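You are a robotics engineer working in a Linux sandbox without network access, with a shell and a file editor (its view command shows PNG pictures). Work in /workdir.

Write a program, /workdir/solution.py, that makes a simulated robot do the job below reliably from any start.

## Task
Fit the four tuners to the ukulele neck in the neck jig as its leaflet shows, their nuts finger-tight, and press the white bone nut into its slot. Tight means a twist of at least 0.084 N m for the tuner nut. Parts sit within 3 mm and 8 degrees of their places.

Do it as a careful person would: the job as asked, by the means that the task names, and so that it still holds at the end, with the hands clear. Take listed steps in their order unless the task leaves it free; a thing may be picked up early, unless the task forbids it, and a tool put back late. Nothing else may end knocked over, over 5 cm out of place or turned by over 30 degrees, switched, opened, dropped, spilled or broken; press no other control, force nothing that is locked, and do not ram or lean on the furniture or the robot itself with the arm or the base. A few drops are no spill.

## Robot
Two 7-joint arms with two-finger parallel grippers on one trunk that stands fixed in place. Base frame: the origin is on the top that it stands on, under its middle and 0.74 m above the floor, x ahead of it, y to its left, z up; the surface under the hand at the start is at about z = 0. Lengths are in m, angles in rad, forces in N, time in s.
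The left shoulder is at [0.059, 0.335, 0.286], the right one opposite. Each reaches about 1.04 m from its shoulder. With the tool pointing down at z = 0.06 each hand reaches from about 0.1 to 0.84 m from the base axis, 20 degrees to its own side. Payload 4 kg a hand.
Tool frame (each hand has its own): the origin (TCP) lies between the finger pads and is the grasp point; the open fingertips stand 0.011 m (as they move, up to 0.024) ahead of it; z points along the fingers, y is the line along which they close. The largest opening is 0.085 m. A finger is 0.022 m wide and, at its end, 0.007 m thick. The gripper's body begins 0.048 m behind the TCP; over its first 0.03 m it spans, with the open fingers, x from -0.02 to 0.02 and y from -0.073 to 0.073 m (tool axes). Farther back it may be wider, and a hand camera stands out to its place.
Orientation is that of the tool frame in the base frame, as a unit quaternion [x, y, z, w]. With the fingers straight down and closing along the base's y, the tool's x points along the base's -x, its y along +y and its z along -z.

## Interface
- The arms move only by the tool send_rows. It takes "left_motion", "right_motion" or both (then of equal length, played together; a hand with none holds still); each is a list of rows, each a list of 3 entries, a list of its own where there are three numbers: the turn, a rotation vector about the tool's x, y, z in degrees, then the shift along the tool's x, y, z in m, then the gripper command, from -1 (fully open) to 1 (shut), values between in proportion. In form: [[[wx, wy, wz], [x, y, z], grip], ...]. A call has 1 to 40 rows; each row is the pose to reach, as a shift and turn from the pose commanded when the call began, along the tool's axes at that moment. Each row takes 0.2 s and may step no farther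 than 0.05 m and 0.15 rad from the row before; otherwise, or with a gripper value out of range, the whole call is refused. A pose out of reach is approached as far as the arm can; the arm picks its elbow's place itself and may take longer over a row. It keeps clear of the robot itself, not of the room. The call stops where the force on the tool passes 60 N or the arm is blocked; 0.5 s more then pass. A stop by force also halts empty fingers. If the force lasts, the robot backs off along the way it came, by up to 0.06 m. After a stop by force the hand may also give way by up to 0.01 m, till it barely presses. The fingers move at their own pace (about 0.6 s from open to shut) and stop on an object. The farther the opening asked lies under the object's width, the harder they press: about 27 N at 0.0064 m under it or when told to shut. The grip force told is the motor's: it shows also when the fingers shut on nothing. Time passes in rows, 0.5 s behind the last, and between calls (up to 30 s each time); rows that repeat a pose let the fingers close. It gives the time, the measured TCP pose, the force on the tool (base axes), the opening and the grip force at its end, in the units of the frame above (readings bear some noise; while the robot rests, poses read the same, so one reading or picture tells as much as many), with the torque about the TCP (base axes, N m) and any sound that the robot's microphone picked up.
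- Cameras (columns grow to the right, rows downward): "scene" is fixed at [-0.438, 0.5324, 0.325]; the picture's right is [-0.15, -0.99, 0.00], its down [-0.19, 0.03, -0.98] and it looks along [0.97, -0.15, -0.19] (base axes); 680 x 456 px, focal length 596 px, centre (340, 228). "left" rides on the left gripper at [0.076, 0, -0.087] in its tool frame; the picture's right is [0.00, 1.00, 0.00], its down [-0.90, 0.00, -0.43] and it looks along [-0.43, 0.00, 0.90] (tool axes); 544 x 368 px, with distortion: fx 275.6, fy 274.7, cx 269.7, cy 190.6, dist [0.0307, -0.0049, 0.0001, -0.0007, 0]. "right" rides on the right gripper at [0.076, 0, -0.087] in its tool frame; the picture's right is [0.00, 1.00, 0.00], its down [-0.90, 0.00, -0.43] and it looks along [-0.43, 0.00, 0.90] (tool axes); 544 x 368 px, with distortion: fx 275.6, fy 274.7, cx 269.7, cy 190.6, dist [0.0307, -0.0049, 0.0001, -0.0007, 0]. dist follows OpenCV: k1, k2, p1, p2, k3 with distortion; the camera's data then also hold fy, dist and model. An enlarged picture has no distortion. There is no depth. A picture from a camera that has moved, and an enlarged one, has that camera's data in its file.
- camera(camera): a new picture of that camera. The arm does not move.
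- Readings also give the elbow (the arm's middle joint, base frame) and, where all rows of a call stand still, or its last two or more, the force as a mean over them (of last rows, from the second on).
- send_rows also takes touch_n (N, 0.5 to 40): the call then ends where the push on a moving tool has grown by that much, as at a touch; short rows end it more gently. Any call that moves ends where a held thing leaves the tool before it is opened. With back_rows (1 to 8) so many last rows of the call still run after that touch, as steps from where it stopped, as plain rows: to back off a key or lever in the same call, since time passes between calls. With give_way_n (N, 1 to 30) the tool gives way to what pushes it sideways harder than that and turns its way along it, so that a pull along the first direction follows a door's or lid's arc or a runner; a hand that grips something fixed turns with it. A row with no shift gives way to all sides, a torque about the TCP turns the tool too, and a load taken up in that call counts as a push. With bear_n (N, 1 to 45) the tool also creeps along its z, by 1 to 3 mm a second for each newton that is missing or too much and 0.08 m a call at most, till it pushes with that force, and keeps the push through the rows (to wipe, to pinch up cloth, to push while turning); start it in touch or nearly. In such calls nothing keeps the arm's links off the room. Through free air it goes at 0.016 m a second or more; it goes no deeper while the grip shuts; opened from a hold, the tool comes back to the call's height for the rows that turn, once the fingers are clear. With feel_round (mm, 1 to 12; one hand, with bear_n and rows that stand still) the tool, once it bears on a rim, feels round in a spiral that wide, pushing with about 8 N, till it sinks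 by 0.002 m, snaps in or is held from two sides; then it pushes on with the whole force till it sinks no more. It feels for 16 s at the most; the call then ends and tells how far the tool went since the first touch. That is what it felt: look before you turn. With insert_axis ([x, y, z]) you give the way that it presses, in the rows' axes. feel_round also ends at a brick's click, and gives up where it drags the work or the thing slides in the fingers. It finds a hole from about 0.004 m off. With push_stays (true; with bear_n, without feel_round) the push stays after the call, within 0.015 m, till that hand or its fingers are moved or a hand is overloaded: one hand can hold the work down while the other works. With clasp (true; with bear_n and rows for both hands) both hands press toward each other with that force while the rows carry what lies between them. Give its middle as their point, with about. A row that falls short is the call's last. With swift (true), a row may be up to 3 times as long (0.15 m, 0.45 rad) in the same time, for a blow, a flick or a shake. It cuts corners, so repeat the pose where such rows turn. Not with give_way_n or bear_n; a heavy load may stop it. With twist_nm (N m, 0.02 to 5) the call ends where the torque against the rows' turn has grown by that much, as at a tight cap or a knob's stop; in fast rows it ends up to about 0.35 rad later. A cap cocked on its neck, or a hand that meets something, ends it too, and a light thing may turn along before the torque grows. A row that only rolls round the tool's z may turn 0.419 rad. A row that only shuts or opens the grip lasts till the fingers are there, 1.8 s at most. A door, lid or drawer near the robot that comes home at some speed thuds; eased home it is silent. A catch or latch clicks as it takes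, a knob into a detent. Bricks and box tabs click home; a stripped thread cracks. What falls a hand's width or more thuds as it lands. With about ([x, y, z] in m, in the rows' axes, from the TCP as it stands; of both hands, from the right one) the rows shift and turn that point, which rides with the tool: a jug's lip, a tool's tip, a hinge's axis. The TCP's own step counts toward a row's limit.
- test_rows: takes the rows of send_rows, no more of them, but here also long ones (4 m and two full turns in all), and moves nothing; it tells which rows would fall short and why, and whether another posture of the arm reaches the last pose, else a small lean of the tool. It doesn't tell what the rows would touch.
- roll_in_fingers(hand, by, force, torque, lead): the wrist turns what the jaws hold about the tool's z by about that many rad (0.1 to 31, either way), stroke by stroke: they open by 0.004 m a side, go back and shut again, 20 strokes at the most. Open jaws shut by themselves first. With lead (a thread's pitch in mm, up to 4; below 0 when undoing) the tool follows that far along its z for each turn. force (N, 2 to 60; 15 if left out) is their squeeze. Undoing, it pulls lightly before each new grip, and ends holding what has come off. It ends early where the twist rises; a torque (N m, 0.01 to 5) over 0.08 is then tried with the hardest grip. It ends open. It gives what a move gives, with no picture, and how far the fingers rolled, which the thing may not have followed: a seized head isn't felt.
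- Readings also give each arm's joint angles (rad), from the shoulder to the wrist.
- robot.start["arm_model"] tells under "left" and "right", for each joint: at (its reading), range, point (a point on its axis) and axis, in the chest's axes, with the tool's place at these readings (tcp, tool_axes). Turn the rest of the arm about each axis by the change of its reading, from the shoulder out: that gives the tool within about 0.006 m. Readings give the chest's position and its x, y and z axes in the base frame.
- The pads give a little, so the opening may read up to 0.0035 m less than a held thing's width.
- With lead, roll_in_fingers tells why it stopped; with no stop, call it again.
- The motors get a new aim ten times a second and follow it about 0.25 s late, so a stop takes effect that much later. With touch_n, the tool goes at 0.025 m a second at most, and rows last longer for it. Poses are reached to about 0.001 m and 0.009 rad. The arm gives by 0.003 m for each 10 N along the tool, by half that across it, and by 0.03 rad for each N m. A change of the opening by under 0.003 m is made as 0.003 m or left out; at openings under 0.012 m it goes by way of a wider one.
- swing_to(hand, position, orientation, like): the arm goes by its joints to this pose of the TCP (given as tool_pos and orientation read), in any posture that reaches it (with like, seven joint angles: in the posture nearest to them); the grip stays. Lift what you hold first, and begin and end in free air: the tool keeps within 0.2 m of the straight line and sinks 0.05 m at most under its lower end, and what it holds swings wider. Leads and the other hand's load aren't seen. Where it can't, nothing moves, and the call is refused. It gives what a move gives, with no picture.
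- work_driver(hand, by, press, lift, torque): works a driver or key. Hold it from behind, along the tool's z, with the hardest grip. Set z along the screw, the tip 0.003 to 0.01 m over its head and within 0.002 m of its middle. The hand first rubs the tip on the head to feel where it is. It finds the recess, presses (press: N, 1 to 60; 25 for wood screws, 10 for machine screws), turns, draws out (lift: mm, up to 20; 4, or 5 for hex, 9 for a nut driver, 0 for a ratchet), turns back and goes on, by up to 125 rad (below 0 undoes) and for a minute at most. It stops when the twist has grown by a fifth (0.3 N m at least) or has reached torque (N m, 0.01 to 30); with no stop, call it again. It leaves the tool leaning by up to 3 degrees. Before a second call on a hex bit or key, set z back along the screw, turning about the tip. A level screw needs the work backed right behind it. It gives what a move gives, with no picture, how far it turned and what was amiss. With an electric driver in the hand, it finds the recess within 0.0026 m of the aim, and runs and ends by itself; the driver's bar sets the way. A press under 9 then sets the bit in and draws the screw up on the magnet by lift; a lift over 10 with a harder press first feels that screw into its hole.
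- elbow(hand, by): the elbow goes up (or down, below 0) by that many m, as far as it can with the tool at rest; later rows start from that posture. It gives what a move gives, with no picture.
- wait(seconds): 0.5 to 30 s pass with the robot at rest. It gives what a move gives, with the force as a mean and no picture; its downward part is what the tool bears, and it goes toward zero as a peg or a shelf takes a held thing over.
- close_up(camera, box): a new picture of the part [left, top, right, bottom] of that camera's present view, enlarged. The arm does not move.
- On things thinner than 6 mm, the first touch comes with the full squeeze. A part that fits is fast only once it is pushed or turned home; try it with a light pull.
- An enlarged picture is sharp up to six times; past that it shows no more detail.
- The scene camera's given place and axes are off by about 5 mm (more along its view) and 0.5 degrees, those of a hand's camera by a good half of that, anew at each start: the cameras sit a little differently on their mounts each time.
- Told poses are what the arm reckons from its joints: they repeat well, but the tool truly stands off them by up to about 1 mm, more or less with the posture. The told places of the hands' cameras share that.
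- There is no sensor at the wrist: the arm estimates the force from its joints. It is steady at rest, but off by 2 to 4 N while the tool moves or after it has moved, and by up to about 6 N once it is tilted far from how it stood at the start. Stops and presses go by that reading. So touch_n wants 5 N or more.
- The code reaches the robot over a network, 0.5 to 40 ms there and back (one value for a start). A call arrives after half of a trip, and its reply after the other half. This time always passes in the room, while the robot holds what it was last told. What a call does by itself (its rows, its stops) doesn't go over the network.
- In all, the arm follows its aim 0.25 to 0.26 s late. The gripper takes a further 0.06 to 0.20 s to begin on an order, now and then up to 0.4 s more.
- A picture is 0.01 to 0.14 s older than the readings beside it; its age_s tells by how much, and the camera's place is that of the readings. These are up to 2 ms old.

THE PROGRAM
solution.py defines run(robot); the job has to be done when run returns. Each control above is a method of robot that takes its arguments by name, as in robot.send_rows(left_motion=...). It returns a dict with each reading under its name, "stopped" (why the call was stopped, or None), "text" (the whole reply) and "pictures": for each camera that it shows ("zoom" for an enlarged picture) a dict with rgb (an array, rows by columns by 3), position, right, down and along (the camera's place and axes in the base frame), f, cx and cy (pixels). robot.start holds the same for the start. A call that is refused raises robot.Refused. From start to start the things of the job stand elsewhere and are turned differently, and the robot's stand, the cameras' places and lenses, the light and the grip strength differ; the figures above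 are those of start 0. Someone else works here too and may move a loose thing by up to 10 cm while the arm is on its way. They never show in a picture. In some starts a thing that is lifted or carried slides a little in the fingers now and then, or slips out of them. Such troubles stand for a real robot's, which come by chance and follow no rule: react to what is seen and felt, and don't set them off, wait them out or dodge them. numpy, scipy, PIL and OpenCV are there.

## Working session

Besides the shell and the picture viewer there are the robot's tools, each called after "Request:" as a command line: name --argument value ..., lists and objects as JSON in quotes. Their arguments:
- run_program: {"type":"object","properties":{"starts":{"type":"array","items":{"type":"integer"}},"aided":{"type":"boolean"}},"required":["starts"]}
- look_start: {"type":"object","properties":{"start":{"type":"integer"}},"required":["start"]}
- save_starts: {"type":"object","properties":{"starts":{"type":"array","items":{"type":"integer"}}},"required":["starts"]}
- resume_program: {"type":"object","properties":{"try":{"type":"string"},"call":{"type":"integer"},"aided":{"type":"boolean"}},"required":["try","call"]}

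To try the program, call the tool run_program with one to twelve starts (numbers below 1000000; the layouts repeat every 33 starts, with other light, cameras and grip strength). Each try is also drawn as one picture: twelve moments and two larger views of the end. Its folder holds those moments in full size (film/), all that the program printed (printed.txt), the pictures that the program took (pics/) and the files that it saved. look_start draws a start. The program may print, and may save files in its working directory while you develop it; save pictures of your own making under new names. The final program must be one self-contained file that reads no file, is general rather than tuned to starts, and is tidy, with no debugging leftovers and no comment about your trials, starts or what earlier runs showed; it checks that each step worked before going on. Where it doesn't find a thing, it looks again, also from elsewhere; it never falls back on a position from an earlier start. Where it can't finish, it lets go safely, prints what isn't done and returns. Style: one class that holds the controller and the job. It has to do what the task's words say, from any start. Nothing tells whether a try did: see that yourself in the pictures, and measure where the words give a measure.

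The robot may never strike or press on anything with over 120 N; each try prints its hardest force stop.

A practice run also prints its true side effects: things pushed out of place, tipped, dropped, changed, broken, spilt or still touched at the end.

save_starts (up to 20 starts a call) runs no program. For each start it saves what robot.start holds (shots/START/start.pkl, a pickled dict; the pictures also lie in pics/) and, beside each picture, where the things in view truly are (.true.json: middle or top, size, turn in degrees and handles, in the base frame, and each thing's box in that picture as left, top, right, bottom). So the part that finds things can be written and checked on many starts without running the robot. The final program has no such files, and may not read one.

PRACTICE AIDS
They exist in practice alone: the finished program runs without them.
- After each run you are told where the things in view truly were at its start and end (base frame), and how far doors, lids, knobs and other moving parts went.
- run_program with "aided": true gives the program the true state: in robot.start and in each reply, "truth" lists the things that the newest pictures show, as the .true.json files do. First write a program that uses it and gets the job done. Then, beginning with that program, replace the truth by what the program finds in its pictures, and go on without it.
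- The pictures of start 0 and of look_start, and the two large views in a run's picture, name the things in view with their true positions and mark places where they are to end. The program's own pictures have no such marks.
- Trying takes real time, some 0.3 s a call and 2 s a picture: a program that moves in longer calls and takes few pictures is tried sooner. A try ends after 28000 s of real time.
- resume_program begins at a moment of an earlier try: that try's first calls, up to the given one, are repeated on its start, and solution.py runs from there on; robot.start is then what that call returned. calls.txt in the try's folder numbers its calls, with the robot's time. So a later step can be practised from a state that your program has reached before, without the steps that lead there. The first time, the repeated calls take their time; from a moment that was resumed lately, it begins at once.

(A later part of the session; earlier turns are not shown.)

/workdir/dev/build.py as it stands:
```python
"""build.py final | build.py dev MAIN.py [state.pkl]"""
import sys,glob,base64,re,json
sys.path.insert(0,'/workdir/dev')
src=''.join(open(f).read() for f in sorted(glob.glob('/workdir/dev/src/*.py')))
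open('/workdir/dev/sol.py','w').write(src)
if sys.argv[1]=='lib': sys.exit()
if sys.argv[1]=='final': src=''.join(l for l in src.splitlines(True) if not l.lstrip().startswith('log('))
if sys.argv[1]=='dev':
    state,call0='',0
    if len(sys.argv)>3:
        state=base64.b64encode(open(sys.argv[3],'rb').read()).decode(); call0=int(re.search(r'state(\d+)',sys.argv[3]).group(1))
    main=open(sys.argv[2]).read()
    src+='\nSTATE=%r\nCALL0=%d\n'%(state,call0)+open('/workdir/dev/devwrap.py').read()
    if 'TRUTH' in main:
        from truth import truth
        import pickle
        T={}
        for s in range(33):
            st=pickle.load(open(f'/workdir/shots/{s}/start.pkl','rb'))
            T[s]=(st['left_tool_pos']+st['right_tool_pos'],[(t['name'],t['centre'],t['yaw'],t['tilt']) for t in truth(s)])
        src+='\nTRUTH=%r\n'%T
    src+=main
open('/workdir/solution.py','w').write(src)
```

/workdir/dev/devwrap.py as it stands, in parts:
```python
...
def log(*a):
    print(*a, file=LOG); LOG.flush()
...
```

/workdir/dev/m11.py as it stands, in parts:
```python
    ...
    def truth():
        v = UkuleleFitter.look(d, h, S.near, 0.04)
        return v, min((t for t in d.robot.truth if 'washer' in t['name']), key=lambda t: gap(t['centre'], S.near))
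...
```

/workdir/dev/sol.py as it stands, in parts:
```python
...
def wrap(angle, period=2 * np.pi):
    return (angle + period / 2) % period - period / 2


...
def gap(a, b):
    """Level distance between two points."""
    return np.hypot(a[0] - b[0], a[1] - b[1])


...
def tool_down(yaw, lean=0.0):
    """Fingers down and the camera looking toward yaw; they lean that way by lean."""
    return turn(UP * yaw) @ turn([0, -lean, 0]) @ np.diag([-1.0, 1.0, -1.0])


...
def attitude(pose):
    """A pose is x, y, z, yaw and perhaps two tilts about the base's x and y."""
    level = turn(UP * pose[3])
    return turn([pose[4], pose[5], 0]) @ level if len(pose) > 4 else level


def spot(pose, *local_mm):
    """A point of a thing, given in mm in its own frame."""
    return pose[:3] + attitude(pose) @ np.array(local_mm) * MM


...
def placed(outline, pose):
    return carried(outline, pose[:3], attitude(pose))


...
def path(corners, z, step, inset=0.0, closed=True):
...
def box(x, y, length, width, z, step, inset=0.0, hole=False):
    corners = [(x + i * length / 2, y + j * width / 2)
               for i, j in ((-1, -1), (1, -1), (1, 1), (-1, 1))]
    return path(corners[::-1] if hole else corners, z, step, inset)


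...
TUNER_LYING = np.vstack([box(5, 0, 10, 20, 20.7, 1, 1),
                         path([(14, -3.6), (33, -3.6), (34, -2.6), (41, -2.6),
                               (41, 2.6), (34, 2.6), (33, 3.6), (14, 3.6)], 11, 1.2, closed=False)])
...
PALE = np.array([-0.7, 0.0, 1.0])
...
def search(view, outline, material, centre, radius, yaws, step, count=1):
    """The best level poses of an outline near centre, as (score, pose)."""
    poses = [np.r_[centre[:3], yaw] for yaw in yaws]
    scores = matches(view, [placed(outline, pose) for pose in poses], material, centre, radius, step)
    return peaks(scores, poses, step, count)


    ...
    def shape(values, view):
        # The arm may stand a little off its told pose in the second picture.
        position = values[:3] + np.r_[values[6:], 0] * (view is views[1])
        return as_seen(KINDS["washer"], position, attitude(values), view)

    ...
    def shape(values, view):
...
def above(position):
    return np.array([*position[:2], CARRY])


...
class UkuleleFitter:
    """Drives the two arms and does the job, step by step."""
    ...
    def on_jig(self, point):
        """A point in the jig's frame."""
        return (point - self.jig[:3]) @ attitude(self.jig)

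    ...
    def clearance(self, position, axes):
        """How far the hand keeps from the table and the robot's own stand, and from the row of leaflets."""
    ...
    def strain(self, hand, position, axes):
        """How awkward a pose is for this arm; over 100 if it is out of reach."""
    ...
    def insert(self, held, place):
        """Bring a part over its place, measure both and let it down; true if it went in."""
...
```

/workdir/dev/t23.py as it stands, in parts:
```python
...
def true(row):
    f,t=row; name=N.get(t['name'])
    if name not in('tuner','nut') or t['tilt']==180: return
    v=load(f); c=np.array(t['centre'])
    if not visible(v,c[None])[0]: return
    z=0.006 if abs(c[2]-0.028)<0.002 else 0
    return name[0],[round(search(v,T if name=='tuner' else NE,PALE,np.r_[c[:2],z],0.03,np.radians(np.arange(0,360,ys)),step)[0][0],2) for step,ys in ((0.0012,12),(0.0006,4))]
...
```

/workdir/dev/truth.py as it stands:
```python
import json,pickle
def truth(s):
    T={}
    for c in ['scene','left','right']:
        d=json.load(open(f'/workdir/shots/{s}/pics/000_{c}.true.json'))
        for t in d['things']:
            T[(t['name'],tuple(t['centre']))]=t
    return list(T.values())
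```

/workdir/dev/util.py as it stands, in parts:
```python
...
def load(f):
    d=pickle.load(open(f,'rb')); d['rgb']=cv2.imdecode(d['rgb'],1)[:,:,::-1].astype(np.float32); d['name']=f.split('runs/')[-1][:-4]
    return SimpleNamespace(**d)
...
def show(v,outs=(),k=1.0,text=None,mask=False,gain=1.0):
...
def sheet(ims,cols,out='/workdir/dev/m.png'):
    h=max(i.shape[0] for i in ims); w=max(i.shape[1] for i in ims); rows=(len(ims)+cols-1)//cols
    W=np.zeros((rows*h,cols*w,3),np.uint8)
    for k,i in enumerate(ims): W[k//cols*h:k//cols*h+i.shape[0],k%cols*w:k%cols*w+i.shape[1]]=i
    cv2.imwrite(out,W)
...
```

View /workdir/dev/m.png

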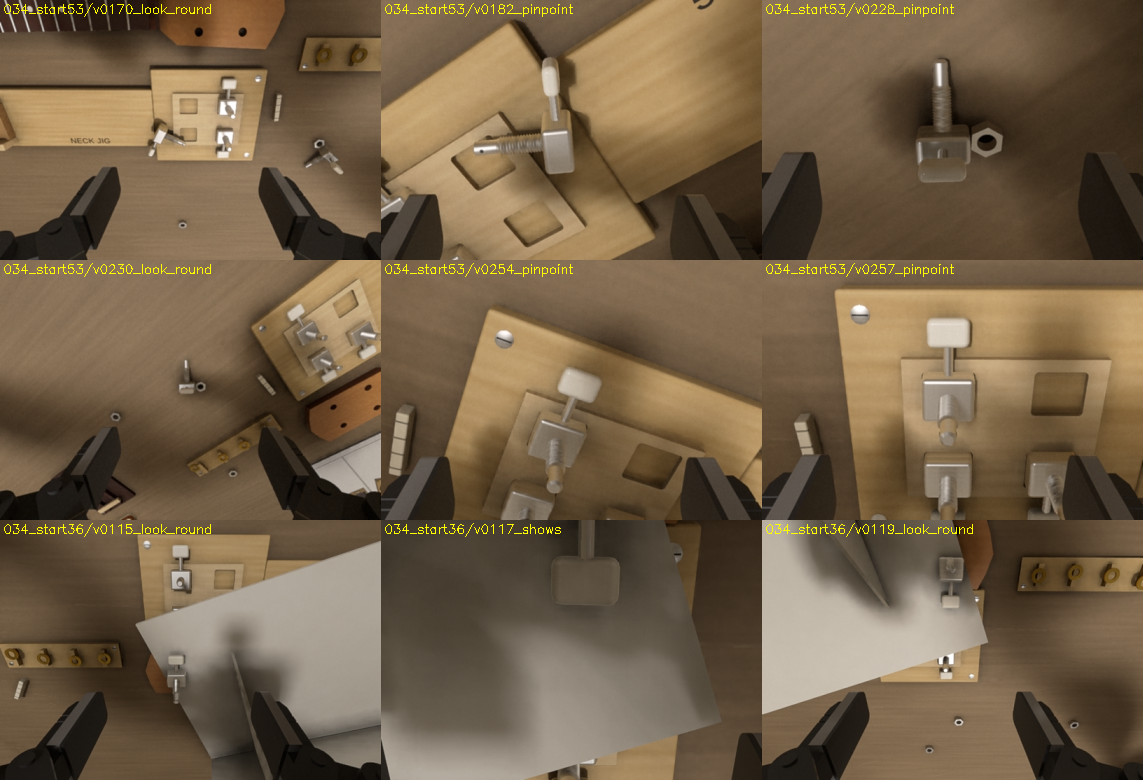

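```bash
cd /workdir; ls runs/034_start36 | grep -E "v0(0[89][0-9]|10[0-9]|11[0-4])" | tr '\n' ' '; echo; awk '/^#(99|10[0-9]|11[0-5]) /{p=1} /^#116 /{p=0} p' runs/034_start36/log.txt | cut -c1-170 | grep -v truth | head -40; python3 dev/util.py 3 0.7 runs/034_start36/v0099_* runs/034_start36/v0101_* runs/034_start36/v0104_*; python3 - <<'EOF'
import cv2,glob,numpy as np
a=cv2.imread('/workdir/dev/m.png'); fs=sorted(glob.glob('/workdir/runs/034_start36/film/*'))
print([f.split('/')[-1] for f in fs])
b=np.hstack([cv2.resize(cv2.imread(f),(a.shape[1]//2,int(a.shape[1]//2*456/680))) for f in fs[:2]])
w=min(a.shape[1],b.shape[1]); cv2.imwrite('/workdir/dev/m.png',np.vstack([a[:,:w],b[:,:w]]))
EOF
```

```text
v0080_shows.pkl v0083_pinpoint.pkl v0090_insert.pkl v0095_shows.pkl v0099_pinpoint.pkl v0101_look_round.pkl v0104_pinpoint.pkl 
#99 picture v0099_pinpoint
forms [0.09, 0.24]
pinpoint tuner False [0.579  0.1473 0.     5.6549] [0.579  0.1473 0.     5.6549] 
#100 t185.5 send_ l n3  p[0.5785, 0.1471, 0.1704] F[0.8, 1.4, -1.4] T w0.0849 f0 q[0.36, 0.68, 0.03, 1.33, -0.02, 1.13, -2.83] 
#101 picture v0101_look_round
LOOKED ROUND ne:0.80(0.650,0.312,0) nu:0.96(0.427,0.560,0) nu:0.94(0.438,0.476,0) wa:0.97(0.448,0.176,12) wa:0.97(0.481,0.199,12) wa:0.95(0.513,0.225,12) wa:1.00(0.538,0.
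#102 t193.4 send_ l n1  p[0.5784, 0.1472, 0.1695] F[0.8, 1.3, -1.2] T w0.0699 f0 q[0.36, 0.68, 0.03, 1.33, -0.02, 1.13, -2.83] 
#103 t202.3 swing l n0  p[0.6129, 0.0733, 0.0921] F[-0.7, 1.5, -0.8] T w0.0699 f0 q[0.43, 0.9, -0.01, 1.14, 0.01, 1.09, -0.02] 
#104 picture v0104_pinpoint
forms [0.92, 0.49]
pinpoint tuner True [0.6126 0.0729 0.     5.8643] [ 0.6129  0.0722 -0.      5.847 ] 
grasp left tuner [0.6129 0.0722 0.028 ] z axis [ 0.  0. -1.] offset [ 0.      0.     27.9809]
#105 t205.5 send_ l n1  p[0.6133, 0.0722, 0.087] F[0.2, 2.0, -0.6] T w0.0309 f0 q[0.43, 0.91, -0.01, 1.14, 0.02, 1.09, -0.0] 
#106 t209.0 send_ l n15 {'touch_n': 7.0} p[0.6126, 0.0722, 0.0275] F[0.4, 0.7, -1.9] T[-0.21, -0.05, 0.01] w0.0309 f0 q[0.43, 0.99, -0.01, 1.18, 0.02, 0.96, -0.01] 
#107 t209.9 send_ l n1  p[0.6126, 0.0723, 0.0273] F[0.4, 0.7, -1.8] T w0.0219 f34 q[0.43, 0.99, -0.01, 1.18, 0.02, 0.96, -0.01] 
#108 t211.4 send_ l n5  p[0.6131, 0.0726, 0.0922] F[-1.0, 0.5, -1.4] T w0.0219 f34 q[0.43, 0.91, -0.02, 1.14, 0.02, 1.1, -0.01] 
grasped True
#109 t218.8 swing l n0  p[0.5846, 0.3404, 0.0917] F[-0.8, -0.5, -2.9] T w0.0219 f34 q[-0.01, 0.73, 0.01, 1.52, -0.01, 0.89, -2.32] 
EV drop tuner path -36 -53 92
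#110 t220.1 send_ l n4  p[0.5828, 0.3631, 0.0918] F[0.6, 0.3, -2.6] T w0.0300 f0 q[-0.06, 0.73, 0.02, 1.53, -0.02, 0.89, -2.28] 
#111 t220.8 send_ l n1  p[0.583, 0.363, 0.0921] F[0.7, 0.3, -2.6] T w0.0300 f0 q[-0.06, 0.73, 0.02, 1.52, -0.02, 0.89, -2.28] 
#112 t221.9 send_ l n1  p[0.583, 0.363, 0.092] F[0.5, 0.3, -2.7] T w0.0000 f27 q[-0.06, 0.73, 0.02, 1.52, -0.02, 0.89, -2.28] 
PUT BACK tuner
#113 t223.1 send_ l n1  p[0.583, 0.363, 0.092] F[0.6, 0.3, -2.6] T w0.0300 f0 q[-0.06, 0.73, 0.02, 1.53, -0.02, 0.89, -2.28] 
#114 t224.2 send_ l n3  p[0.5822, 0.3629, 0.1708] F[1.1, -0.9, -3.2] T w0.0852 f0 q[-0.06, 0.62, 0.01, 1.44, -0.0, 1.08, -2.29] 
#115 picture v0115_look_round
LOOKED ROUND ne:0.80(0.650,0.312,0) nu:0.96(0.427,0.560,0) nu:0.94(0.438,0.476,0) wa:0.97(0.448,0.176,12) wa:0.97(0.481,0.199,12) wa:1.00(0.512,0.225,12) wa:1.00(0.539,0.
['00_0s.png', '01_41s.png', '02_85s.png', '03_114s.png', '04_164s.png', '05_258s.png', '06_409s.png', '07_592s.png', '08_834s.png', '09_997s.png', '10_1197s.png', '11_1338s.png']
```

View /workdir/dev/m.png

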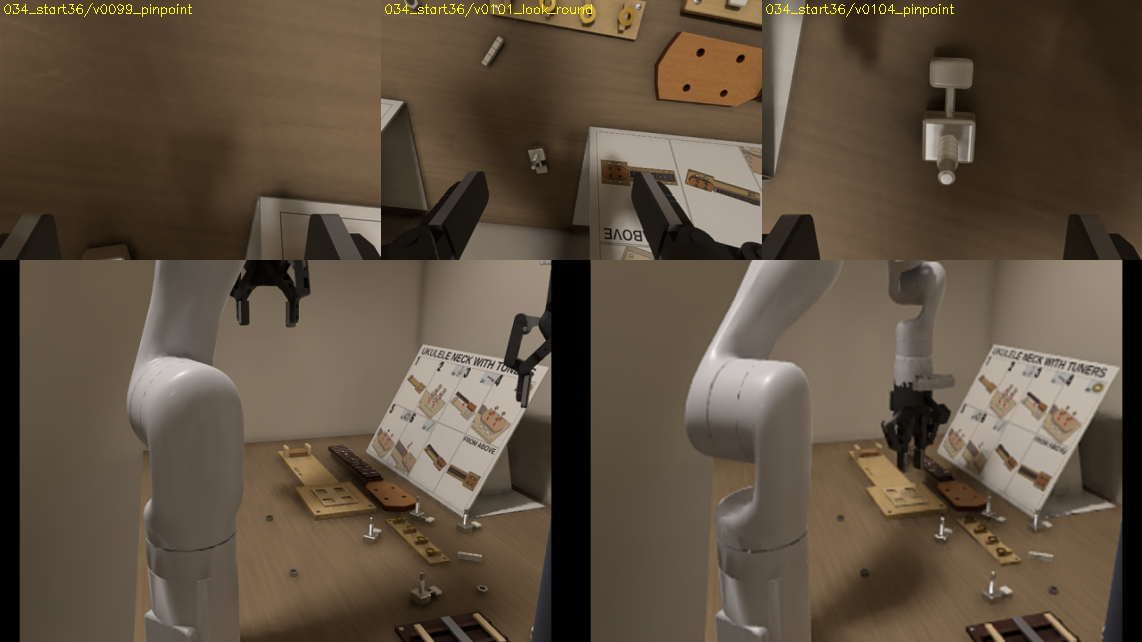

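```bash
cd /workdir; sed -n 1,290p dev/src/b_control.py
```

```text
# ---------------------------------------------------------------- the robot

CARRY = 0.092           # height of the TCP between places
PARKED = 0.47           # height of the TCP of the idle hand
WRIST = 0.31            # from the TCP back to the middle of the wrist
TOUCH = 7.0             # N
# Where the table is looked over: x and y in the jig's frame (mm), and the camera's turn.
LOOKOUTS = [(50, 0, 0), (-140, 0, 0), (-330, 0, 0), (240, 0, 0), (120, -110, 1), (-70, -110, 1),
            (-260, -110, 1), (-330, 110, 0), (-140, 110, 1), (50, 110, 1)]
# Balls round the camera, the knuckles and the wrist: x, y, z in the tool's frame, and radius.
HAND_SHAPE = np.array([[0.08, 0, -0.1, 0.035], [0, 0.04, -0.06, 0.025], [0, -0.04, -0.06, 0.025],
                       [0, 0, -0.16, 0.045], [0, 0, -0.24, 0.045], [0, 0, -0.31, 0.045]])
# How the hand may lean to reach a part: about its closing line, and across it.
LEANS = [(lean, cant) for cant in (0, 0.09, -0.09) for lean in (0, 0.06, -0.06, 0.12, -0.12, 0.18, -0.18, 0.25, -0.25)]
LEANING = 0.22          # a washer that seems tilted by less than this lies flat
PAD = 0.011             # half the width of a finger
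WIGGLE = 0.35           # how far the pads are turned to and fro to make them catch a flat washer
BLOCKED = 30            # the crowding at which the fingers can't get by
STEEP = 0.6             # a greater lean is made only above the place that needs it
RIGHTING = 1.25         # how far the hand leans to stand a fallen part up


def above(position):
    return np.array([*position[:2], CARRY])


def lowest(tips, axes):
    """The height of the fingers' lower corners."""
    return tips[2] - PAD * abs(axes[2, 0])


def along(postures):
    """The postures that swings by the joints go through between these."""
    return [a + t * (b - a) for a, b in zip(postures, postures[1:]) for t in np.linspace(0, 1, 12)]


def crowding(points, tips, axes, width):
    """A cost for these points, and all under them, being in the way of a hand whose fingers end at tips."""
    foot = lowest(tips, axes)
    points = points[points[:, 2] > foot + 0.0005]
    balls = tips + (HAND_SHAPE[:, :3] - fingertip(width) * UP) @ axes.T
    apart = np.linalg.norm(points[:, None] - balls, axis=2) - HAND_SHAPE[:, 3]
    near = points[gap(points.T, tips) < 0.06]
    x, y, z = ((np.vstack([near - np.outer(near[:, 2] - foot, t * UP) for t in (0, 0.3, 0.6)]) - tips) @ axes).T
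    outside = width / 2 + 0.012 + np.clip(-z - 0.003, 0, 0.012)
    room = np.max([np.abs(x) - PAD, np.abs(y) - outside, width / 2 - np.abs(y), z], 0)
    least = min(room.min(initial=1), apart.min(initial=1))
    return 2000 * max(0, 0.003 - least) + 6000 * max(0, -least)


def missed(thing, axes):
    """A cost for the failed tries on a thing, most for those with the hand turned like this."""
    likeness = np.array([np.sum(axes * miss) for miss in thing.misses])
    return np.sum(1 + 2 * (likeness > 2.99) + np.maximum(likeness, 0))


class UkuleleFitter:
    """Drives the two arms and does the job, step by step."""

    def __init__(self, robot):
        self.robot, self.now = robot, robot.start
        self.arms = robot.start["arm_model"]
        self.chest = np.array(robot.start["chest position"])
        self.shoulder, self.aim, self.grip, self.told_mount = {}, {}, {}, {}
        for hand in HANDS:
            arm, picture = self.arms[hand], robot.start["pictures"][hand]
            tcp, tool = self.forward(hand, arm["at"])[:2]
            self.shoulder[hand] = self.chest + [*arm["point"][0][:2], 0]
            self.aim[hand], self.grip[hand] = (tcp, tool), -1.0
            self.told_mount[hand] = (tool.T @ (picture["position"] - tcp), tool.T @ camera_axes(picture))
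        self.mount = dict(self.told_mount)
        self.active = None      # the hand that is down at work
        self.jig = None         # its pose as first seen
        self.jig_for = {}       # its pose as each calibrated hand reckons it
        self.known = []         # things seen lying about
        self.lookouts = 0       # how many strips of the table were looked over
        self.rack = None        # the pose of the washers' rack
        self.dismissed = []     # things that a close look did not find
        self.dropped = set()    # the kinds of part that may lie anywhere and anyhow
        self.vacated = []       # places on the table that parts were taken from
        self.fitted = []        # the parts that are in place
        self.shaken = False     # whether something has fallen near the tuners in the jig
        self.held = None        # the part that was last picked up
        self.snapped = False    # whether a push fit was heard to go home

    # ------------------------------------------------------------ arms

    def pose(self, hand):
        return (np.array(self.now[hand + "_tool_pos"]),
                Rotation.from_quat(self.now[hand + "_orientation"]).as_matrix())

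    def width(self, hand):
        return self.now[hand + "_width"]

    def forward(self, hand, joints):
        """The TCP, the tool's axes, and each joint's place and axis."""
        arm = self.arms[hand]
        axes, origin, points, hinges = np.eye(3), self.chest, [], []
        turns = turn(np.array(arm["axis"]) * (np.array(joints) - arm["at"])[:, None])
        for point, hinge, bend in zip(np.array(arm["point"]), arm["axis"], turns):
            points.append(origin + axes @ point)
            hinges.append(axes @ hinge)
            origin, axes = origin + axes @ (point - bend @ point), axes @ bend
        return (origin + axes @ arm["tcp"], axes @ np.array(arm["tool_axes"]).T,
                np.array(points), np.array(hinges))

    def joints_for(self, hand, position, axes):
        """The joint angles that give this pose with the elbow straight up."""
        out = bearing(position - WRIST * axes[:, 2] - self.shoulder[hand])
        joints = np.array([out * self.arms[hand]["axis"][0][2], 0.6, 0, 1.6, 0, 0.9, 0])
        _, tool, _, hinges = self.forward(hand, joints)
        joints[6] = np.arctan2(np.cross(tool[:, 0], axes[:, 0]) @ hinges[6], tool[:, 0] @ axes[:, 0])
        free = [0, 1, 3, 4, 5, 6]
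        for _ in range(30):
            tcp, tool, points, hinges = self.forward(hand, joints)
            miss = np.r_[position - tcp, 0.3 * turn_of(axes @ tool.T)]
            if np.abs(miss).max() < 5e-4:
                break
            jacobian = np.vstack([np.cross(hinges, tcp - points).T, 0.3 * hinges.T])[:, free]
            step = np.linalg.solve(jacobian.T @ jacobian + 1e-4 * np.eye(6), jacobian.T @ miss)
            joints[free] += np.clip(step, -0.4, 0.4)
        joints[6] = wrap(joints[6])
        return joints

    def order(self, hand, control, goal, arguments):
        """Give one order and keep track of the pose that the arm is then told to hold."""
        self.now = getattr(self.robot, control)(**arguments)
        position, axes = self.pose(hand)
        self.snapped |= "snap" in self.now["text"]
        off, twist = position - goal[0], turn_of(axes @ goal[1].T)
        if self.now["stopped"] or np.linalg.norm(off) > 0.002 or np.linalg.norm(twist) > 0.02:
            self.aim[hand] = (position, axes)
        else:
            self.aim[hand] = (goal[0] + 0.2 * off, turn(0.2 * twist) @ goal[1])
        return not self.now["stopped"]

    def play(self, hand, poses, **options):
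        """Go through these poses, one to a row; false if the arm was stopped."""
        start, tool = self.aim[hand]
        rows = [[np.degrees(turn_of(tool.T @ axes)).round(6).tolist(),
                 (tool.T @ (position - start)).round(7).tolist(), self.grip[hand]] for position, axes in poses]
        return self.order(hand, "send_rows", poses[-1], {hand + "_motion": rows, **options})

    def move(self, hand, position, axes=None, step=0.035, **options):
        start, tool = self.aim[hand]
        twist = np.zeros(3) if axes is None else turn_of(axes @ tool.T)
        count = min(40, int(max(np.linalg.norm(position - start) / step, np.linalg.norm(twist) / 0.12)) + 1)
        return self.play(hand, [(start + t * (position - start), turn(t * twist) @ tool)
                                for t in np.arange(1, count + 1) / count], **options)

    def rise(self, hand, height=CARRY, **options):
        position = self.aim[hand][0]
        if position[2] < height - 0.003:
            self.move(hand, np.array([*position[:2], height]), **options)

    def spread(self, hand, width):
        """Set the opening for the rows to come."""
        self.grip[hand] = float(np.clip(1 - width / 0.0425, -1, 1))

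    def fingers(self, hand, width):
        self.spread(hand, width)
        self.play(hand, [self.aim[hand]])

    def joints(self, hand):
        return np.array(self.now[hand + "_joint angles"])

    def swing(self, hand, position, axes):
        """Go by the joints to a pose, with the elbow up; false if the arm didn't get there."""
        try:
            self.order(hand, "swing_to", (position, axes), {
                "hand": hand, "position": position.tolist(),
                "orientation": Rotation.from_matrix(axes).as_quat().tolist(),
                "like": self.joints_for(hand, position, axes).tolist()})
        except self.robot.Refused:
            return False
        return self.is_at(hand, position, axes)

    def side_steps(self, hand, joints):
        """No step, and for a posture that is close to the robot's stand also a step away from that."""
        position, axes = self.forward(hand, joints)[:2]
        if self.clearance(position, axes)[0] > 0.04:
            return [[]]
        places = [position + 0.06 * heading(a) for a in np.radians(np.arange(0, 360, 30))]
        place = max(places, key=lambda p: 300 * self.clearance(p, axes)[0] - self.strain(hand, p, axes))
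        return [[], [self.joints_for(hand, place, axes)]]

    def routes(self, hand, goal):
        """Lists of postures to pass on the way to goal, the clearest and shortest first."""
        now, shoulder, routes = self.joints(hand), self.shoulder[hand], []
        drawn_in = [self.joints_for(hand, np.array([shoulder[0] + reach, shoulder[1], height]), tool_down(1))
                    for reach, height in ((0.34, CARRY + 0.01), (0.22, 0.15), (0.32, 0.36))]
        for first, last in itertools.product(self.side_steps(hand, now), self.side_steps(hand, goal)):
            routes.append(first + last)
            ends = (first + [now])[0], (last + [goal])[0]
            for posture, rolls in itertools.product(drawn_in, ([now[6]] * 2, [goal[6]] * 2, [now[6], goal[6]])):
                routes.append(first + [np.r_[end[0] + end[2] * self.arms[hand]["axis"][0][2], posture[1:6], roll]
                                       for end, roll in zip(ends, np.clip(rolls, -2.95, 2.95))] + last)

        def room(postures):
            return np.min([self.clearance(*self.forward(hand, q)[:2]) for q in postures], 0)

        def cost(route):
            postures = [now, *route, goal]
            lack = enough - room(along(postures))
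            return 1000 * max(0, *lack) + np.sum(np.abs(np.diff(postures, axis=0)).max(1) + 0.3)

        enough = np.minimum(0.025, room([now, goal]) - 0.003)
        return sorted(routes, key=cost)

    def sweep(self, hand, position, axes):
        """Swing to a pose by the first route that the arm takes; true if it got there."""
        goal, loaded = self.joints_for(hand, position, axes), self.holds(self.held)
        self.rise(hand)
        for attempt in range(8):
            if loaded and not self.holds(self.held):
                break
            route = self.routes(hand, goal)[attempt]
            # A swing may sag in the middle, and is then made that much higher.
            heights = [self.forward(hand, q)[0][2] for q in along([self.joints(hand), *route, goal])]
            sag = min(heights[0], CARRY) - min(heights)
            height = CARRY + sag * (sag > 0.004)
            self.rise(hand, height)
            poses = [self.forward(hand, q)[:2] for q in route] + [(position, axes)]
            if all(self.swing(hand, np.r_[p[:2], max(p[2], height)], a) for p, a in poses):
                return position[2] >= height or self.move(hand, position)
        return False

    def travel(self, hand, position, axes):
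        """Go to a pose in free air, with the other hand out of the way; true if it got there."""
        if self.active != hand:
            self.park(HANDS[hand == "left"])
            self.active = hand
        return self.sweep(hand, position, axes)

    def is_at(self, hand, position, axes):
        tcp, tool = self.pose(hand)
        return np.linalg.norm(tcp - position) < 0.003 and np.linalg.norm(turn_of(tool @ axes.T)) < 0.03

    def park(self, hand):
        """Put a hand high up and to its own side, but short of the walls."""
        shoulder = self.shoulder[hand]
        spots = [np.array([*(shoulder + 0.38 * heading(a))[:2], PARKED])
                 for a in np.radians(np.arange(-45, 61, 15))]
        limit = max(0.3, self.on_jig(shoulder)[0]) + 0.01
        position = max(spots, key=lambda p: gap(p, spot(self.jig, -100, 0, 0))
                       - 10 * max(0, -0.24 - self.on_jig(p)[1], self.on_jig(p)[0] - limit))
        outward = bearing(position - shoulder)
        axes = min((tool_down(outward + side) for side in (-0.8, 0.8)),
                   key=lambda a: abs(self.joints_for(hand, position, a)[6] - self.joints(hand)[6]))
        if not self.is_at(hand, position, axes):
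            self.sweep(hand, position, axes)

    # ------------------------------------------------------------ choice of a posture

    def on_jig(self, point):
        """A point in the jig's frame."""
        return (point - self.jig[:3]) @ attitude(self.jig)

    def is_on_jig(self, pose):
        x, y = self.on_jig(pose[:3])[:2]
        return -0.069 < x < 0.32 and abs(y) < (0.063 if x < 0.069 else 0.039)

    def clearance(self, position, axes):
        """How far the hand keeps from the table and the robot's own stand, and from the row of leaflets."""
        points = position + HAND_SHAPE[:, :3] @ axes.T
        x, y, z = points.T
        pedestal = np.hypot(np.hypot(x, y), np.maximum(z - 0.04, 0)) - 0.057
        mast = np.hypot(x + 0.255 * z - 0.0155, y) - 0.017
        feet = [np.hypot(gap(points.T, foot), np.maximum(z - 0.2, 0)) - 0.07 for foot in self.shoulder.values()]
        leaflets = self.on_jig(points)[:, 1] + 0.185 + np.where(z < 0.3, 0.35 * z, 0.18)
        return [np.min(room - HAND_SHAPE[:, 3]) for room in ([pedestal, mast, *feet, z + 0.02], leaflets)]

    def strain(self, hand, position, axes):
        """How awkward a pose is for this arm; over 100 if it is out of reach."""
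        stretch = np.linalg.norm(position - WRIST * axes[:, 2] - self.shoulder[hand])
        if not 0.252 < stretch < 0.726:
            return 200.0
        bend, roll = np.abs(self.joints_for(hand, position, axes)[5:])
        room = self.clearance(position, axes)
        return (150 * max(0, 0.28 - stretch, stretch - 0.68) + 100 * max(0, 0.03 - min(room))
                + 1000 * max(0, 0.006 - room[0]) + 20 * max(0, bend - 1.65)
                + (200 if roll > 3.0 or bend > 1.95 else 10 * max(0, roll - 2.8)))

    def easiest(self, ways):
        """The way with the least cost; each has a hand, its poses and a cost of its own."""
        best, least = None, 100.0
        for way in sorted(ways, key=lambda w: w.cost):
            cost = way.cost + 3.0 * (way.hand != self.active)
```

```bash
cd /workdir; cat dev/truth.py | head -30; python3 - <<'EOF'
import json,glob,collections
names=collections.Counter()
for f in glob.glob('/workdir/shots/*/pics/*.true.json'):
    for t in (lambda d: d if isinstance(d,list) else d.get('things',[]))(json.load(open(f))): names[t['name']]+=1
print(names)
EOF
grep -v "^#" runs/034_start36/printed.txt | cut -c1-400 | tail -8; ls shots | tr '\n' ' '
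```

```text
import json,pickle
def truth(s):
    T={}
    for c in ['scene','left','right']:
        d=json.load(open(f'/workdir/shots/{s}/pics/000_{c}.true.json'))
        for t in d['things']:
            T[(t['name'],tuple(t['centre']))]=t
    return list(T.values())
Counter({'brass tuner washer': 396, 'tuner nut': 372, 'ukulele tuner': 360, 'ukulele neck': 99, 'white bone nut': 99, 'maple spacer': 90, 'tuner leaflet': 78, 'bar magnet': 36, 'cream slug coil': 36, 'pickup leaflet': 15})
Stopped: no tuner was found.
Not done: tuner, tuner, tuner, tuner, neck, washer, washer, washer, washer, nut, nut, nut, nut, bone nut.
0 1 10 11 12 13 14 15 16 17 18 19 2 20 21 22 23 24 25 26 27 28 29 3 30 31 32 4 5 6 7 8 9 
```

```bash
cd /workdir; sed -n 290,370p dev/src/b_control.py
```

```text
            cost = way.cost + 3.0 * (way.hand != self.active)
            if cost < least and way.hand == self.active:
                cost += 0.3 * np.abs(self.joints_for(way.hand, *way.poses[0]) - self.joints(way.hand)).max()
            for position, axes in way.poses:
                cost += self.strain(way.hand, position, axes) if cost < least else 0
            if cost < least:
                best, least = way, cost
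        return best

    # ------------------------------------------------------------ cameras

    def snap(self, hand, left, top, right, bottom):
        """An enlarged part of the hand's view, given in shares of the whole."""
        box_px = [float(v) for v in np.array([left, top, right, bottom]) * np.tile(FRAME, 2)]
        picture = self.robot.close_up(camera=hand, box=box_px)["pictures"]["zoom"]
        tcp, tool = self.pose(hand)
        view = SimpleNamespace(rgb=picture["rgb"].astype(np.float32), size=picture["rgb"].shape[1::-1],
                               f=picture["f"], centre=np.array([picture["cx"], picture["cy"]]),
                               tcp=tcp, tool=tool, width=self.width(hand))
        return mounted(view, self.mount[hand])

    def look(self, hand, point, radius):
        """A picture that just takes in this much round a point."""
        tcp, tool = self.pose(hand)
        offset, axes = self.mount[hand]
        ray = ((point - tcp) @ tool - offset) @ axes
        half = np.clip(FOCUS * radius * np.linalg.norm(ray) / ray[2] ** 2 / FRAME[1], 0.5 / 6, 0.5)
        middle = np.clip(0.5 + FOCUS * ray[:2] / ray[2] / FRAME, half, 1 - half)
        return self.snap(hand, *(middle - half), *(middle + half))

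    # ------------------------------------------------------------ finding things

    def find_jig(self):
        """Raise the hands and look about till the jig is seen."""
        for hand in HANDS:
            position, axes = self.aim[hand]
            self.rise(hand, 0.38)
            yaw = bearing(position - self.shoulder[hand])
            yaw += np.copysign(max(0.3, abs(wrap(-yaw))), wrap(-yaw))
            self.swing(hand, self.aim[hand][0], tool_down(yaw))
        best = (0.0, None)
        for lean, side in ((-0.4, 0), (0, 0), (-0.2, 1.2), (-0.2, -1.2)):
            for hand in HANDS:
                position, axes = self.aim[hand]
                leaning = tool_down(bearing(-axes[:, 0]) + side, lean)
                self.swing(hand, position + WRIST * (leaning[:, 2] - axes[:, 2]), leaning)
                view = self.snap(hand, 0, 0, 1, 1)
                self.swing(hand, position, axes)
                found = search(view, JIG, PINE, np.array([0.45, 0.15, 0]), 0.5,
                               np.radians(np.arange(0, 360, 3)), 0.004)
                best = max([best] + found, key=lambda f: f[0])
                if best[0] > 0.58:
                    self.jig = best[1]
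                    return
        if best[0] < 0.4:
            raise RuntimeError("the jig was not found")
        self.jig = best[1]

    def calibrate(self, hand):
        """Turn the hand above the jig's pockets to learn how its camera really sits."""
        middle = above(self.jig)
        outward = bearing(middle - self.shoulder[hand])
        yaws = sorted(outward + np.radians([55, 180, 305]), key=lambda a: abs(
            self.joints_for(hand, middle, tool_down(a))[6] - self.joints(hand)[6]))
        views, seen = [], []
        self.fingers(hand, 0.03)
        for yaw in yaws:
            self.travel(hand, middle, tool_down(yaw))
            views.append(self.look(hand, spot(self.jig, 0, 0, 15), 0.075))
            rough = search(views[-1], JIG, PINE, self.jig, 0.04,
                           self.jig[3] + np.radians(np.arange(-6, 7, 1.5)), 0.001)[0][1]
            seen.append(fit_pose(views[-1:], PLATE, rough, [0.003, 0.003, 0.008, 0.03], PLY, (12, 6, 3, 2))[0])
        self.mount[hand], self.jig_for[hand], share = fit_mount(views, seen, self.told_mount[hand])
        if share < 0.5:
            raise RuntimeError(f"the {hand} camera could not be set on the jig")
        self.jig = self.jig_for[hand]
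```

```bash
cd /workdir; cat > /tmp/t3.py <<'EOF'
import sys; sys.path.insert(0,'/workdir/dev')
from util import *
import json
# truth of the leaflets and parts in the jig's frame, per layout (jig from saved states)
jigs={}
for f in sorted(glob.glob('/workdir/runs/0[23]*/state*.pkl')):
    s=int(re.search(r'start(\d+)',f).group(1))%33
    if s in jigs: continue
    try: jigs[s]=pickle.load(open(f,'rb'))['jig']
    except Exception as e: pass
print(len(jigs))
for s in sorted(jigs):
    j=jigs[s]; on=lambda p:((np.array(p)-j[:3])@attitude(j)*1000).round().astype(int).tolist()
    T=truth(s)
    L=[(t['name'][:3],on(t['centre']),round(float(np.degrees(wrap(np.radians(t['yaw'])-j[3])))) if 'yaw' in t else None,t.get('size'),t.get('tilt')) for t in T if 'leaflet' in t['name']]
    ys=sorted((on(t['centre'])[1],on(t['centre'])[0],t['name'][-5:]) for t in T if t['name'] in('ukulele tuner','tuner nut','white bone nut'))[:2]
    print(s,L,ys)
EOF
python3 /tmp/t3.py | cut -c1-230; python3 -c "
import json;d=json.load(open('/workdir/shots/3/pics/000_scene.true.json'));print([t for t in d['things'] if 'leaf' in t['name']])"
```

```text
28
0 [('pic', [-590, -309, 133], -180, [0.42, 0.193, 0.265], 0)] [(-97, -43, 'r nut'), (-23, -137, 'tuner')]
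1 [('tun', [9, -289, 133], 180, [0.42, 0.193, 0.265], 0)] [(-199, -255, 'r nut'), (-165, -243, 'r nut')]
2 [('tun', [-1, -305, 133], 180, [0.42, 0.193, 0.265], 0)] [(-162, -176, 'tuner'), (-143, -276, 'r nut')]
3 [] [(-199, -175, 'tuner'), (-136, -268, 'e nut')]
4 [('tun', [20, -309, 133], 180, [0.42, 0.193, 0.265], 0)] [(-184, 54, 'r nut'), (-152, -206, 'tuner')]
5 [('tun', [19, -309, 133], 180, [0.42, 0.193, 0.265], 0), ('pic', [-591, -308, 133], 180, [0.42, 0.193, 0.265], 0)] [(-222, -228, 'r nut'), (-175, -181, 'r nut')]
7 [('tun', [42, -310, 133], 179, [0.42, 0.193, 0.265], 0), ('pic', [-591, -306, 133], 180, [0.42, 0.193, 0.265], 0)] [(-210, -265, 'tuner'), (-139, -182, 'r nut')]
8 [] [(-228, -255, 'tuner'), (-151, -49, 'r nut')]
11 [('tun', [-38, -298, 133], 178, [0.42, 0.193, 0.265], 0)] [(-162, -29, 'r nut'), (-150, -102, 'tuner')]
12 [('tun', [19, -308, 133], 180, [0.42, 0.193, 0.265], 0), ('pic', [-591, -306, 133], 180, [0.42, 0.193, 0.265], 0)] [(-236, -260, 'r nut'), (-131, -98, 'r nut')]
13 [] [(-125, -310, 'tuner'), (-50, -110, 'r nut')]
14 [('tun', [20, -309, 133], 180, [0.42, 0.193, 0.265], 0), ('pic', [-590, -308, 133], 180, [0.42, 0.193, 0.265], 0)] [(-180, -244, 'tuner'), (-149, -168, 'r nut')]
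15 [('tun', [41, -301, 133], 179, [0.42, 0.193, 0.265], 0)] [(-130, -269, 'r nut'), (-83, -387, 'r nut')]
16 [('tun', [71, -303, 133], 180, [0.42, 0.193, 0.265], 0)] [(-174, -316, 'r nut'), (-129, -127, 'e nut')]
17 [('tun', [20, -309, 133], 180, [0.42, 0.193, 0.265], 0)] [(-178, -160, 'r nut'), (-145, -226, 'tuner')]
18 [('tun', [102, -290, 134], -178, [0.42, 0.193, 0.265], 0)] [(-257, -281, 'tuner'), (-158, -147, 'r nut')]
19 [('tun', [-9, -300, 133], -179, [0.42, 0.193, 0.265], 0)] [(-139, -264, 'r nut'), (-93, -82, 'r nut')]
20 [] [(-141, -135, 'tuner'), (-128, -221, 'r nut')]
21 [] [(-260, -234, 'r nut'), (-189, 38, 'r nut')]
22 [('tun', [44, -311, 133], 180, [0.42, 0.193, 0.265], 0)] [(-253, -260, 'tuner'), (-154, -156, 'tuner')]
23 [('tun', [-28, -302, 133], 179, [0.42, 0.193, 0.265], 0)] [(-167, -306, 'e nut'), (-154, -172, 'tuner')]
25 [('tun', [-16, -294, 133], 178, [0.42, 0.193, 0.265], 0)] [(-135, -301, 'r nut'), (-87, -376, 'tuner')]
26 [('tun', [25, -302, 133], -178, [0.42, 0.193, 0.265], 0)] [(-174, -249, 'r nut'), (8, -190, 'r nut')]
27 [('tun', [38, -295, 133], -176, [0.42, 0.193, 0.265], 0)] [(-217, -217, 'tuner'), (-195, -267, 'r nut')]
29 [('tun', [12, -308, 133], 180, [0.42, 0.193, 0.265], 0)] [(-160, -221, 'r nut'), (-147, -187, 'r nut')]
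30 [('tun', [11, -295, 133], 180, [0.42, 0.193, 0.265], 0)] [(-193, -298, 'e nut'), (-160, -237, 'r nut')]
31 [('tun', [8, -291, 133], -180, [0.42, 0.193, 0.265], 0)] [(-210, -288, 'tuner'), (-28, -161, 'r nut')]
32 [('tun', [-54, -309, 133], -179, [0.42, 0.193, 0.265], 0)] [(-175, -342, 'r nut'), (6, -254, 'tuner')]
[]
```

```bash
cd /workdir; awk '/^#(228|233|244|249|254) pic/{c=3} c-->0' runs/034_start53/log.txt | cut -c1-150; cat > /tmp/t4.py <<'EOF'
import sys; sys.path.insert(0,'/workdir/dev')
from util import *
seen=set(); bad=0; n=0
for f in sorted(glob.glob('/workdir/runs/0[23]*/state*.pkl'))[::-1]:
    s=int(re.search(r'start(\d+)',f).group(1))%33
    if s in seen: continue
    try: u=UkuleleFitter.__new__(UkuleleFitter); u.__dict__.update(pickle.load(open(f,'rb')))
    except Exception: continue
    seen.add(s); b=k=0
    for x,y,yaw in itertools.product((-360,-300,-240),(-220,-280,-340),range(0,360,90)):
        p=above(spot(u.jig,x,y,0)); a=tool_down(u.jig[3]+np.radians(yaw))
        hs=[h for h in u.jig_for if u.strain(h,p,a)<60]
        if not hs: continue
        porch=p+(0.02-u.clearance(p,a)[1])*attitude(u.jig)[:,1]
        k+=1; b+=min(u.strain(h,porch,a) for h in hs)>30
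    print(s,(u.on_jig(np.zeros(3))[:2]*1000).round(),round(np.degrees(u.jig[3])),list(u.jig_for),k,b,end=' | ')
EOF
python3 /tmp/t4.py
```

```text
#228 picture v0228_pinpoint
forms [0.37, 0.69]
pinpoint tuner False [0.4483 0.3498 0.     1.6755] [0.4483 0.3498 0.     1.6755] True
#233 picture v0233_pinpoint
forms [0.38, 0.53]
pinpoint tuner False [0.4459 0.3474 0.     1.6755] [0.4459 0.3474 0.     1.6755] True
#244 picture v0244_pinpoint
forms [0.5, 0.52]
pinpoint tuner False [0.6623 0.415  0.012  2.5133] [0.6623 0.415  0.012  2.5133] True
#249 picture v0249_pinpoint
forms [0.39, 0.5]
pinpoint tuner False [0.6671 0.415  0.012  2.5133] [0.6671 0.415  0.012  2.5133] True
#254 picture v0254_pinpoint
forms [0.86, 0.46]
pinpoint tuner True [0.5603 0.4486 0.012  5.8643] [0.5771 0.4354 0.012  2.36  ] 
0 [-740.  120.] 45 ['left'] 36 0 | 30 [-90. 320.] 90 ['right', 'left'] 33 0 | 27 [-90. 320.] 90 ['right', 'left'] 33 0 | 26 [ 10. 320.] 90 ['right', 'left'] 29 0 | 21 [ 10. 320.] 90 ['right', 'left'] 29 0 | 20 [-740.  123.] 45 ['left'] 36 0 | 18 [-91. 319.] 90 ['right', 'left'] 33 0 | 13 [-690.  121.] 45 ['left'] 33 0 | 12 [-39. 271.] 90 ['right', 'left'] 31 0 | 11 [-90. 320.] 90 ['right', 'left'] 33 0 | 8 [-741.  119.] 45 ['left'] 36 0 | 3 [-690.  121.] 45 ['left'] 33 0 | 5 [-40. 170.] 90 ['right', 'left'] 33 0 | 4 [-90. 320.] 90 ['right', 'left'] 33 0 | 2 [-90. 319.] 90 ['right', 'left'] 33 0 | 1 [ 10. 320.] 90 ['right', 'left'] 29 0 | 31 [-40. 270.] 90 ['right', 'left'] 31 0 | 29 [-39. 271.] 90 ['right', 'left'] 31 0 | 19 [-40. 271.] 90 ['right', 'left'] 31 0 | 17 [-89. 320.] 90 ['right', 'left'] 33 0 | 32 [ 10. 320.] 90 ['right', 'left'] 29 0 | 25 [-40. 270.] 90 ['right', 'left'] 31 0 | 22 [-190.  320.] 90 ['right', 'left'] 36 0 | 16 [ 10. 320.] 90 ['right', 'left'] 29 0 | 15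 [-90. 320.] 90 ['right', 'left'] 33 0 | 14 [-90. 220.] 90 ['right', 'left'] 34 0 | 7 [-39. 271.] 90 ['right', 'left'] 31 0 | 23 [-90. 320.] 90 ['right', 'left'] 33 0 | 
```

```bash
cd /workdir; cat > /tmp/t5.py <<'EOF'
import sys; sys.path.insert(0,'/workdir/dev')
from util import *
POST=path([(14, -3.6), (33, -3.6), (34, -2.6), (41, -2.6),(41, 2.6), (34, 2.6), (33, 3.6), (14, 3.6)], 10, 1.2, closed=False)
ims=[]
for th,z in ((7,42),(8,42),(9,41)):
  E=np.vstack([box(5,0,th,16.9,z,1,1.5),POST, path([(0,-10.5),(10,-10.5)],19,1,1,closed=False), path([(10,10.5),(0,10.5)],19,1,1,closed=False)])
  out=[]
  for n in (228,233,230,235,170,244,249,254,182):
    v=load(glob.glob('/workdir/runs/034_start53/v%04d_*'%n)[0])
    c=np.array([0.4483,0.3498,0]) if n in (228,233,230,235,170) else np.r_[v.tcp[:2],0.012]
    far=n in (230,235,170)
    yaws=np.radians(np.arange(0,360,12 if far else 4))
    r=[search(v,o,PALE,c,0.15 if far else 0.016,yaws,0.0012 if far else 0.0006)[0] for o in (E,TUNER_LYING)]
    out.append('%d:%.2f/%.2f(%.0f)'%(n,r[0][0],r[1][0],gap(r[0][1],c)*1000))
    if th==8 and n in (228,233,230): ims.append(show(v,[placed(E,r[0][1])],k=0.8))
  print(th,z,*out)
sheet(ims,3)
EOF
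python3 /tmp/t5.py
```

```text
7 42 228:0.66/0.69(4) 233:0.41/0.53(15) 230:0.81/0.77(4) 235:0.59/0.56(156) 170:0.74/0.74(151) 244:0.52/0.52(17) 249:0.41/0.52(15) 254:0.44/0.51(19) 182:0.49/0.88(16)
8 42 228:0.61/0.69(4) 233:0.36/0.53(3) 230:0.75/0.77(4) 235:0.59/0.56(150) 170:0.76/0.74(151) 244:0.53/0.52(17) 249:0.40/0.52(15) 254:0.42/0.51(19) 182:0.50/0.88(16)
9 41 228:0.57/0.69(3) 233:0.37/0.53(3) 230:0.70/0.77(5) 235:0.59/0.56(118) 170:0.78/0.74(151) 244:0.51/0.52(9) 249:0.38/0.52(15) 254:0.46/0.51(17) 182:0.54/0.88(16)
```

View /workdir/dev/m.png

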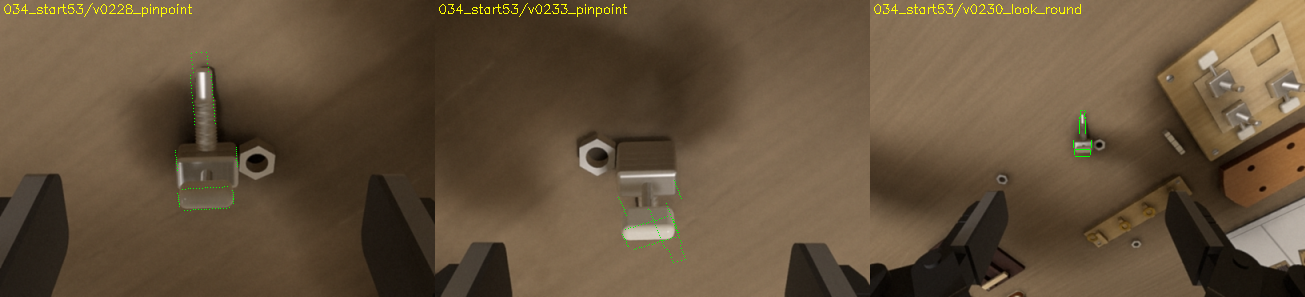

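```bash
cd /workdir; python3 - <<'EOF'
import glob,re
T=[];F=[];U=[]
for f in glob.glob('runs/03[0-4]*/log.txt'):
    L=open(f).read().split('\n')
    for i,l in enumerate(L[:-1]):
        m=re.match(r'forms \[([\d.]+), ([\d.]+)\]',l)
        if m and L[i+1].startswith('pinpoint tuner'):
            a,b=map(float,m.groups())
            if ' False [' in L[i+1]: F.append((b,a,f[5:16],L[i-1].split()[0]))
            elif L[i+1].endswith('True'): T.append(b)
            else: U.append(a)
print('false: lying score',sorted(F)[::-1][:14],len(F))
print('false: upright score',sorted(a for b,a,_,_ in F)[::-1][:12])
print('true lying',sorted(T)[:20],len(T)); print('upright',sorted(U)[:20],len(U))
EOF
```

```text
false: lying score [(0.7, 0.47, '034_start41', '#308'), (0.7, 0.37, '034_start66', '#293'), (0.69, 0.48, '032_start54', '#299'), (0.69, 0.44, '034_start41', '#355'), (0.69, 0.43, '034_start41', '#237'), (0.69, 0.42, '034_start41', '#94'), (0.69, 0.4, '034_start41', '#175'), (0.69, 0.37, '034_start53', '#228'), (0.68, 0.45, '034_start45', '#275'), (0.68, 0.36, '034_start66', '#453'), (0.67, 0.22, '034_start53', '#610'), (0.66, 0.52, '034_start41', '#247'), (0.66, 0.52, '034_start41', '#190'), (0.66, 0.51, '032_start36', '#97')] 218
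false: upright score [0.62, 0.61, 0.6, 0.57, 0.57, 0.57, 0.57, 0.57, 0.56, 0.55, 0.55, 0.55]
true lying [0.7, 0.71, 0.71, 0.71, 0.71, 0.71, 0.72, 0.72, 0.73, 0.73, 0.73, 0.74, 0.74, 0.74, 0.74, 0.75, 0.77, 0.77, 0.77, 0.78] 50
upright [0.63, 0.64, 0.65, 0.65, 0.65, 0.65, 0.67, 0.71, 0.72, 0.72, 0.73, 0.75, 0.75, 0.75, 0.75, 0.76, 0.76, 0.76, 0.76, 0.76] 174
```

```bash
cd /workdir; python3 dev/util.py 5 0.45 runs/034_start41/v0308_* runs/034_start66/v0293_* runs/032_start54/v0299_* runs/034_start41/v0355_* runs/034_start41/v0237_* runs/034_start41/v0094_* runs/034_start41/v0175_* runs/034_start45/v0275_* runs/034_start66/v0453_* runs/034_start53/v0610_* runs/034_start41/v0247_* runs/034_start41/v0190_* runs/032_start36/v0097_*
```

```text
(no output)
```

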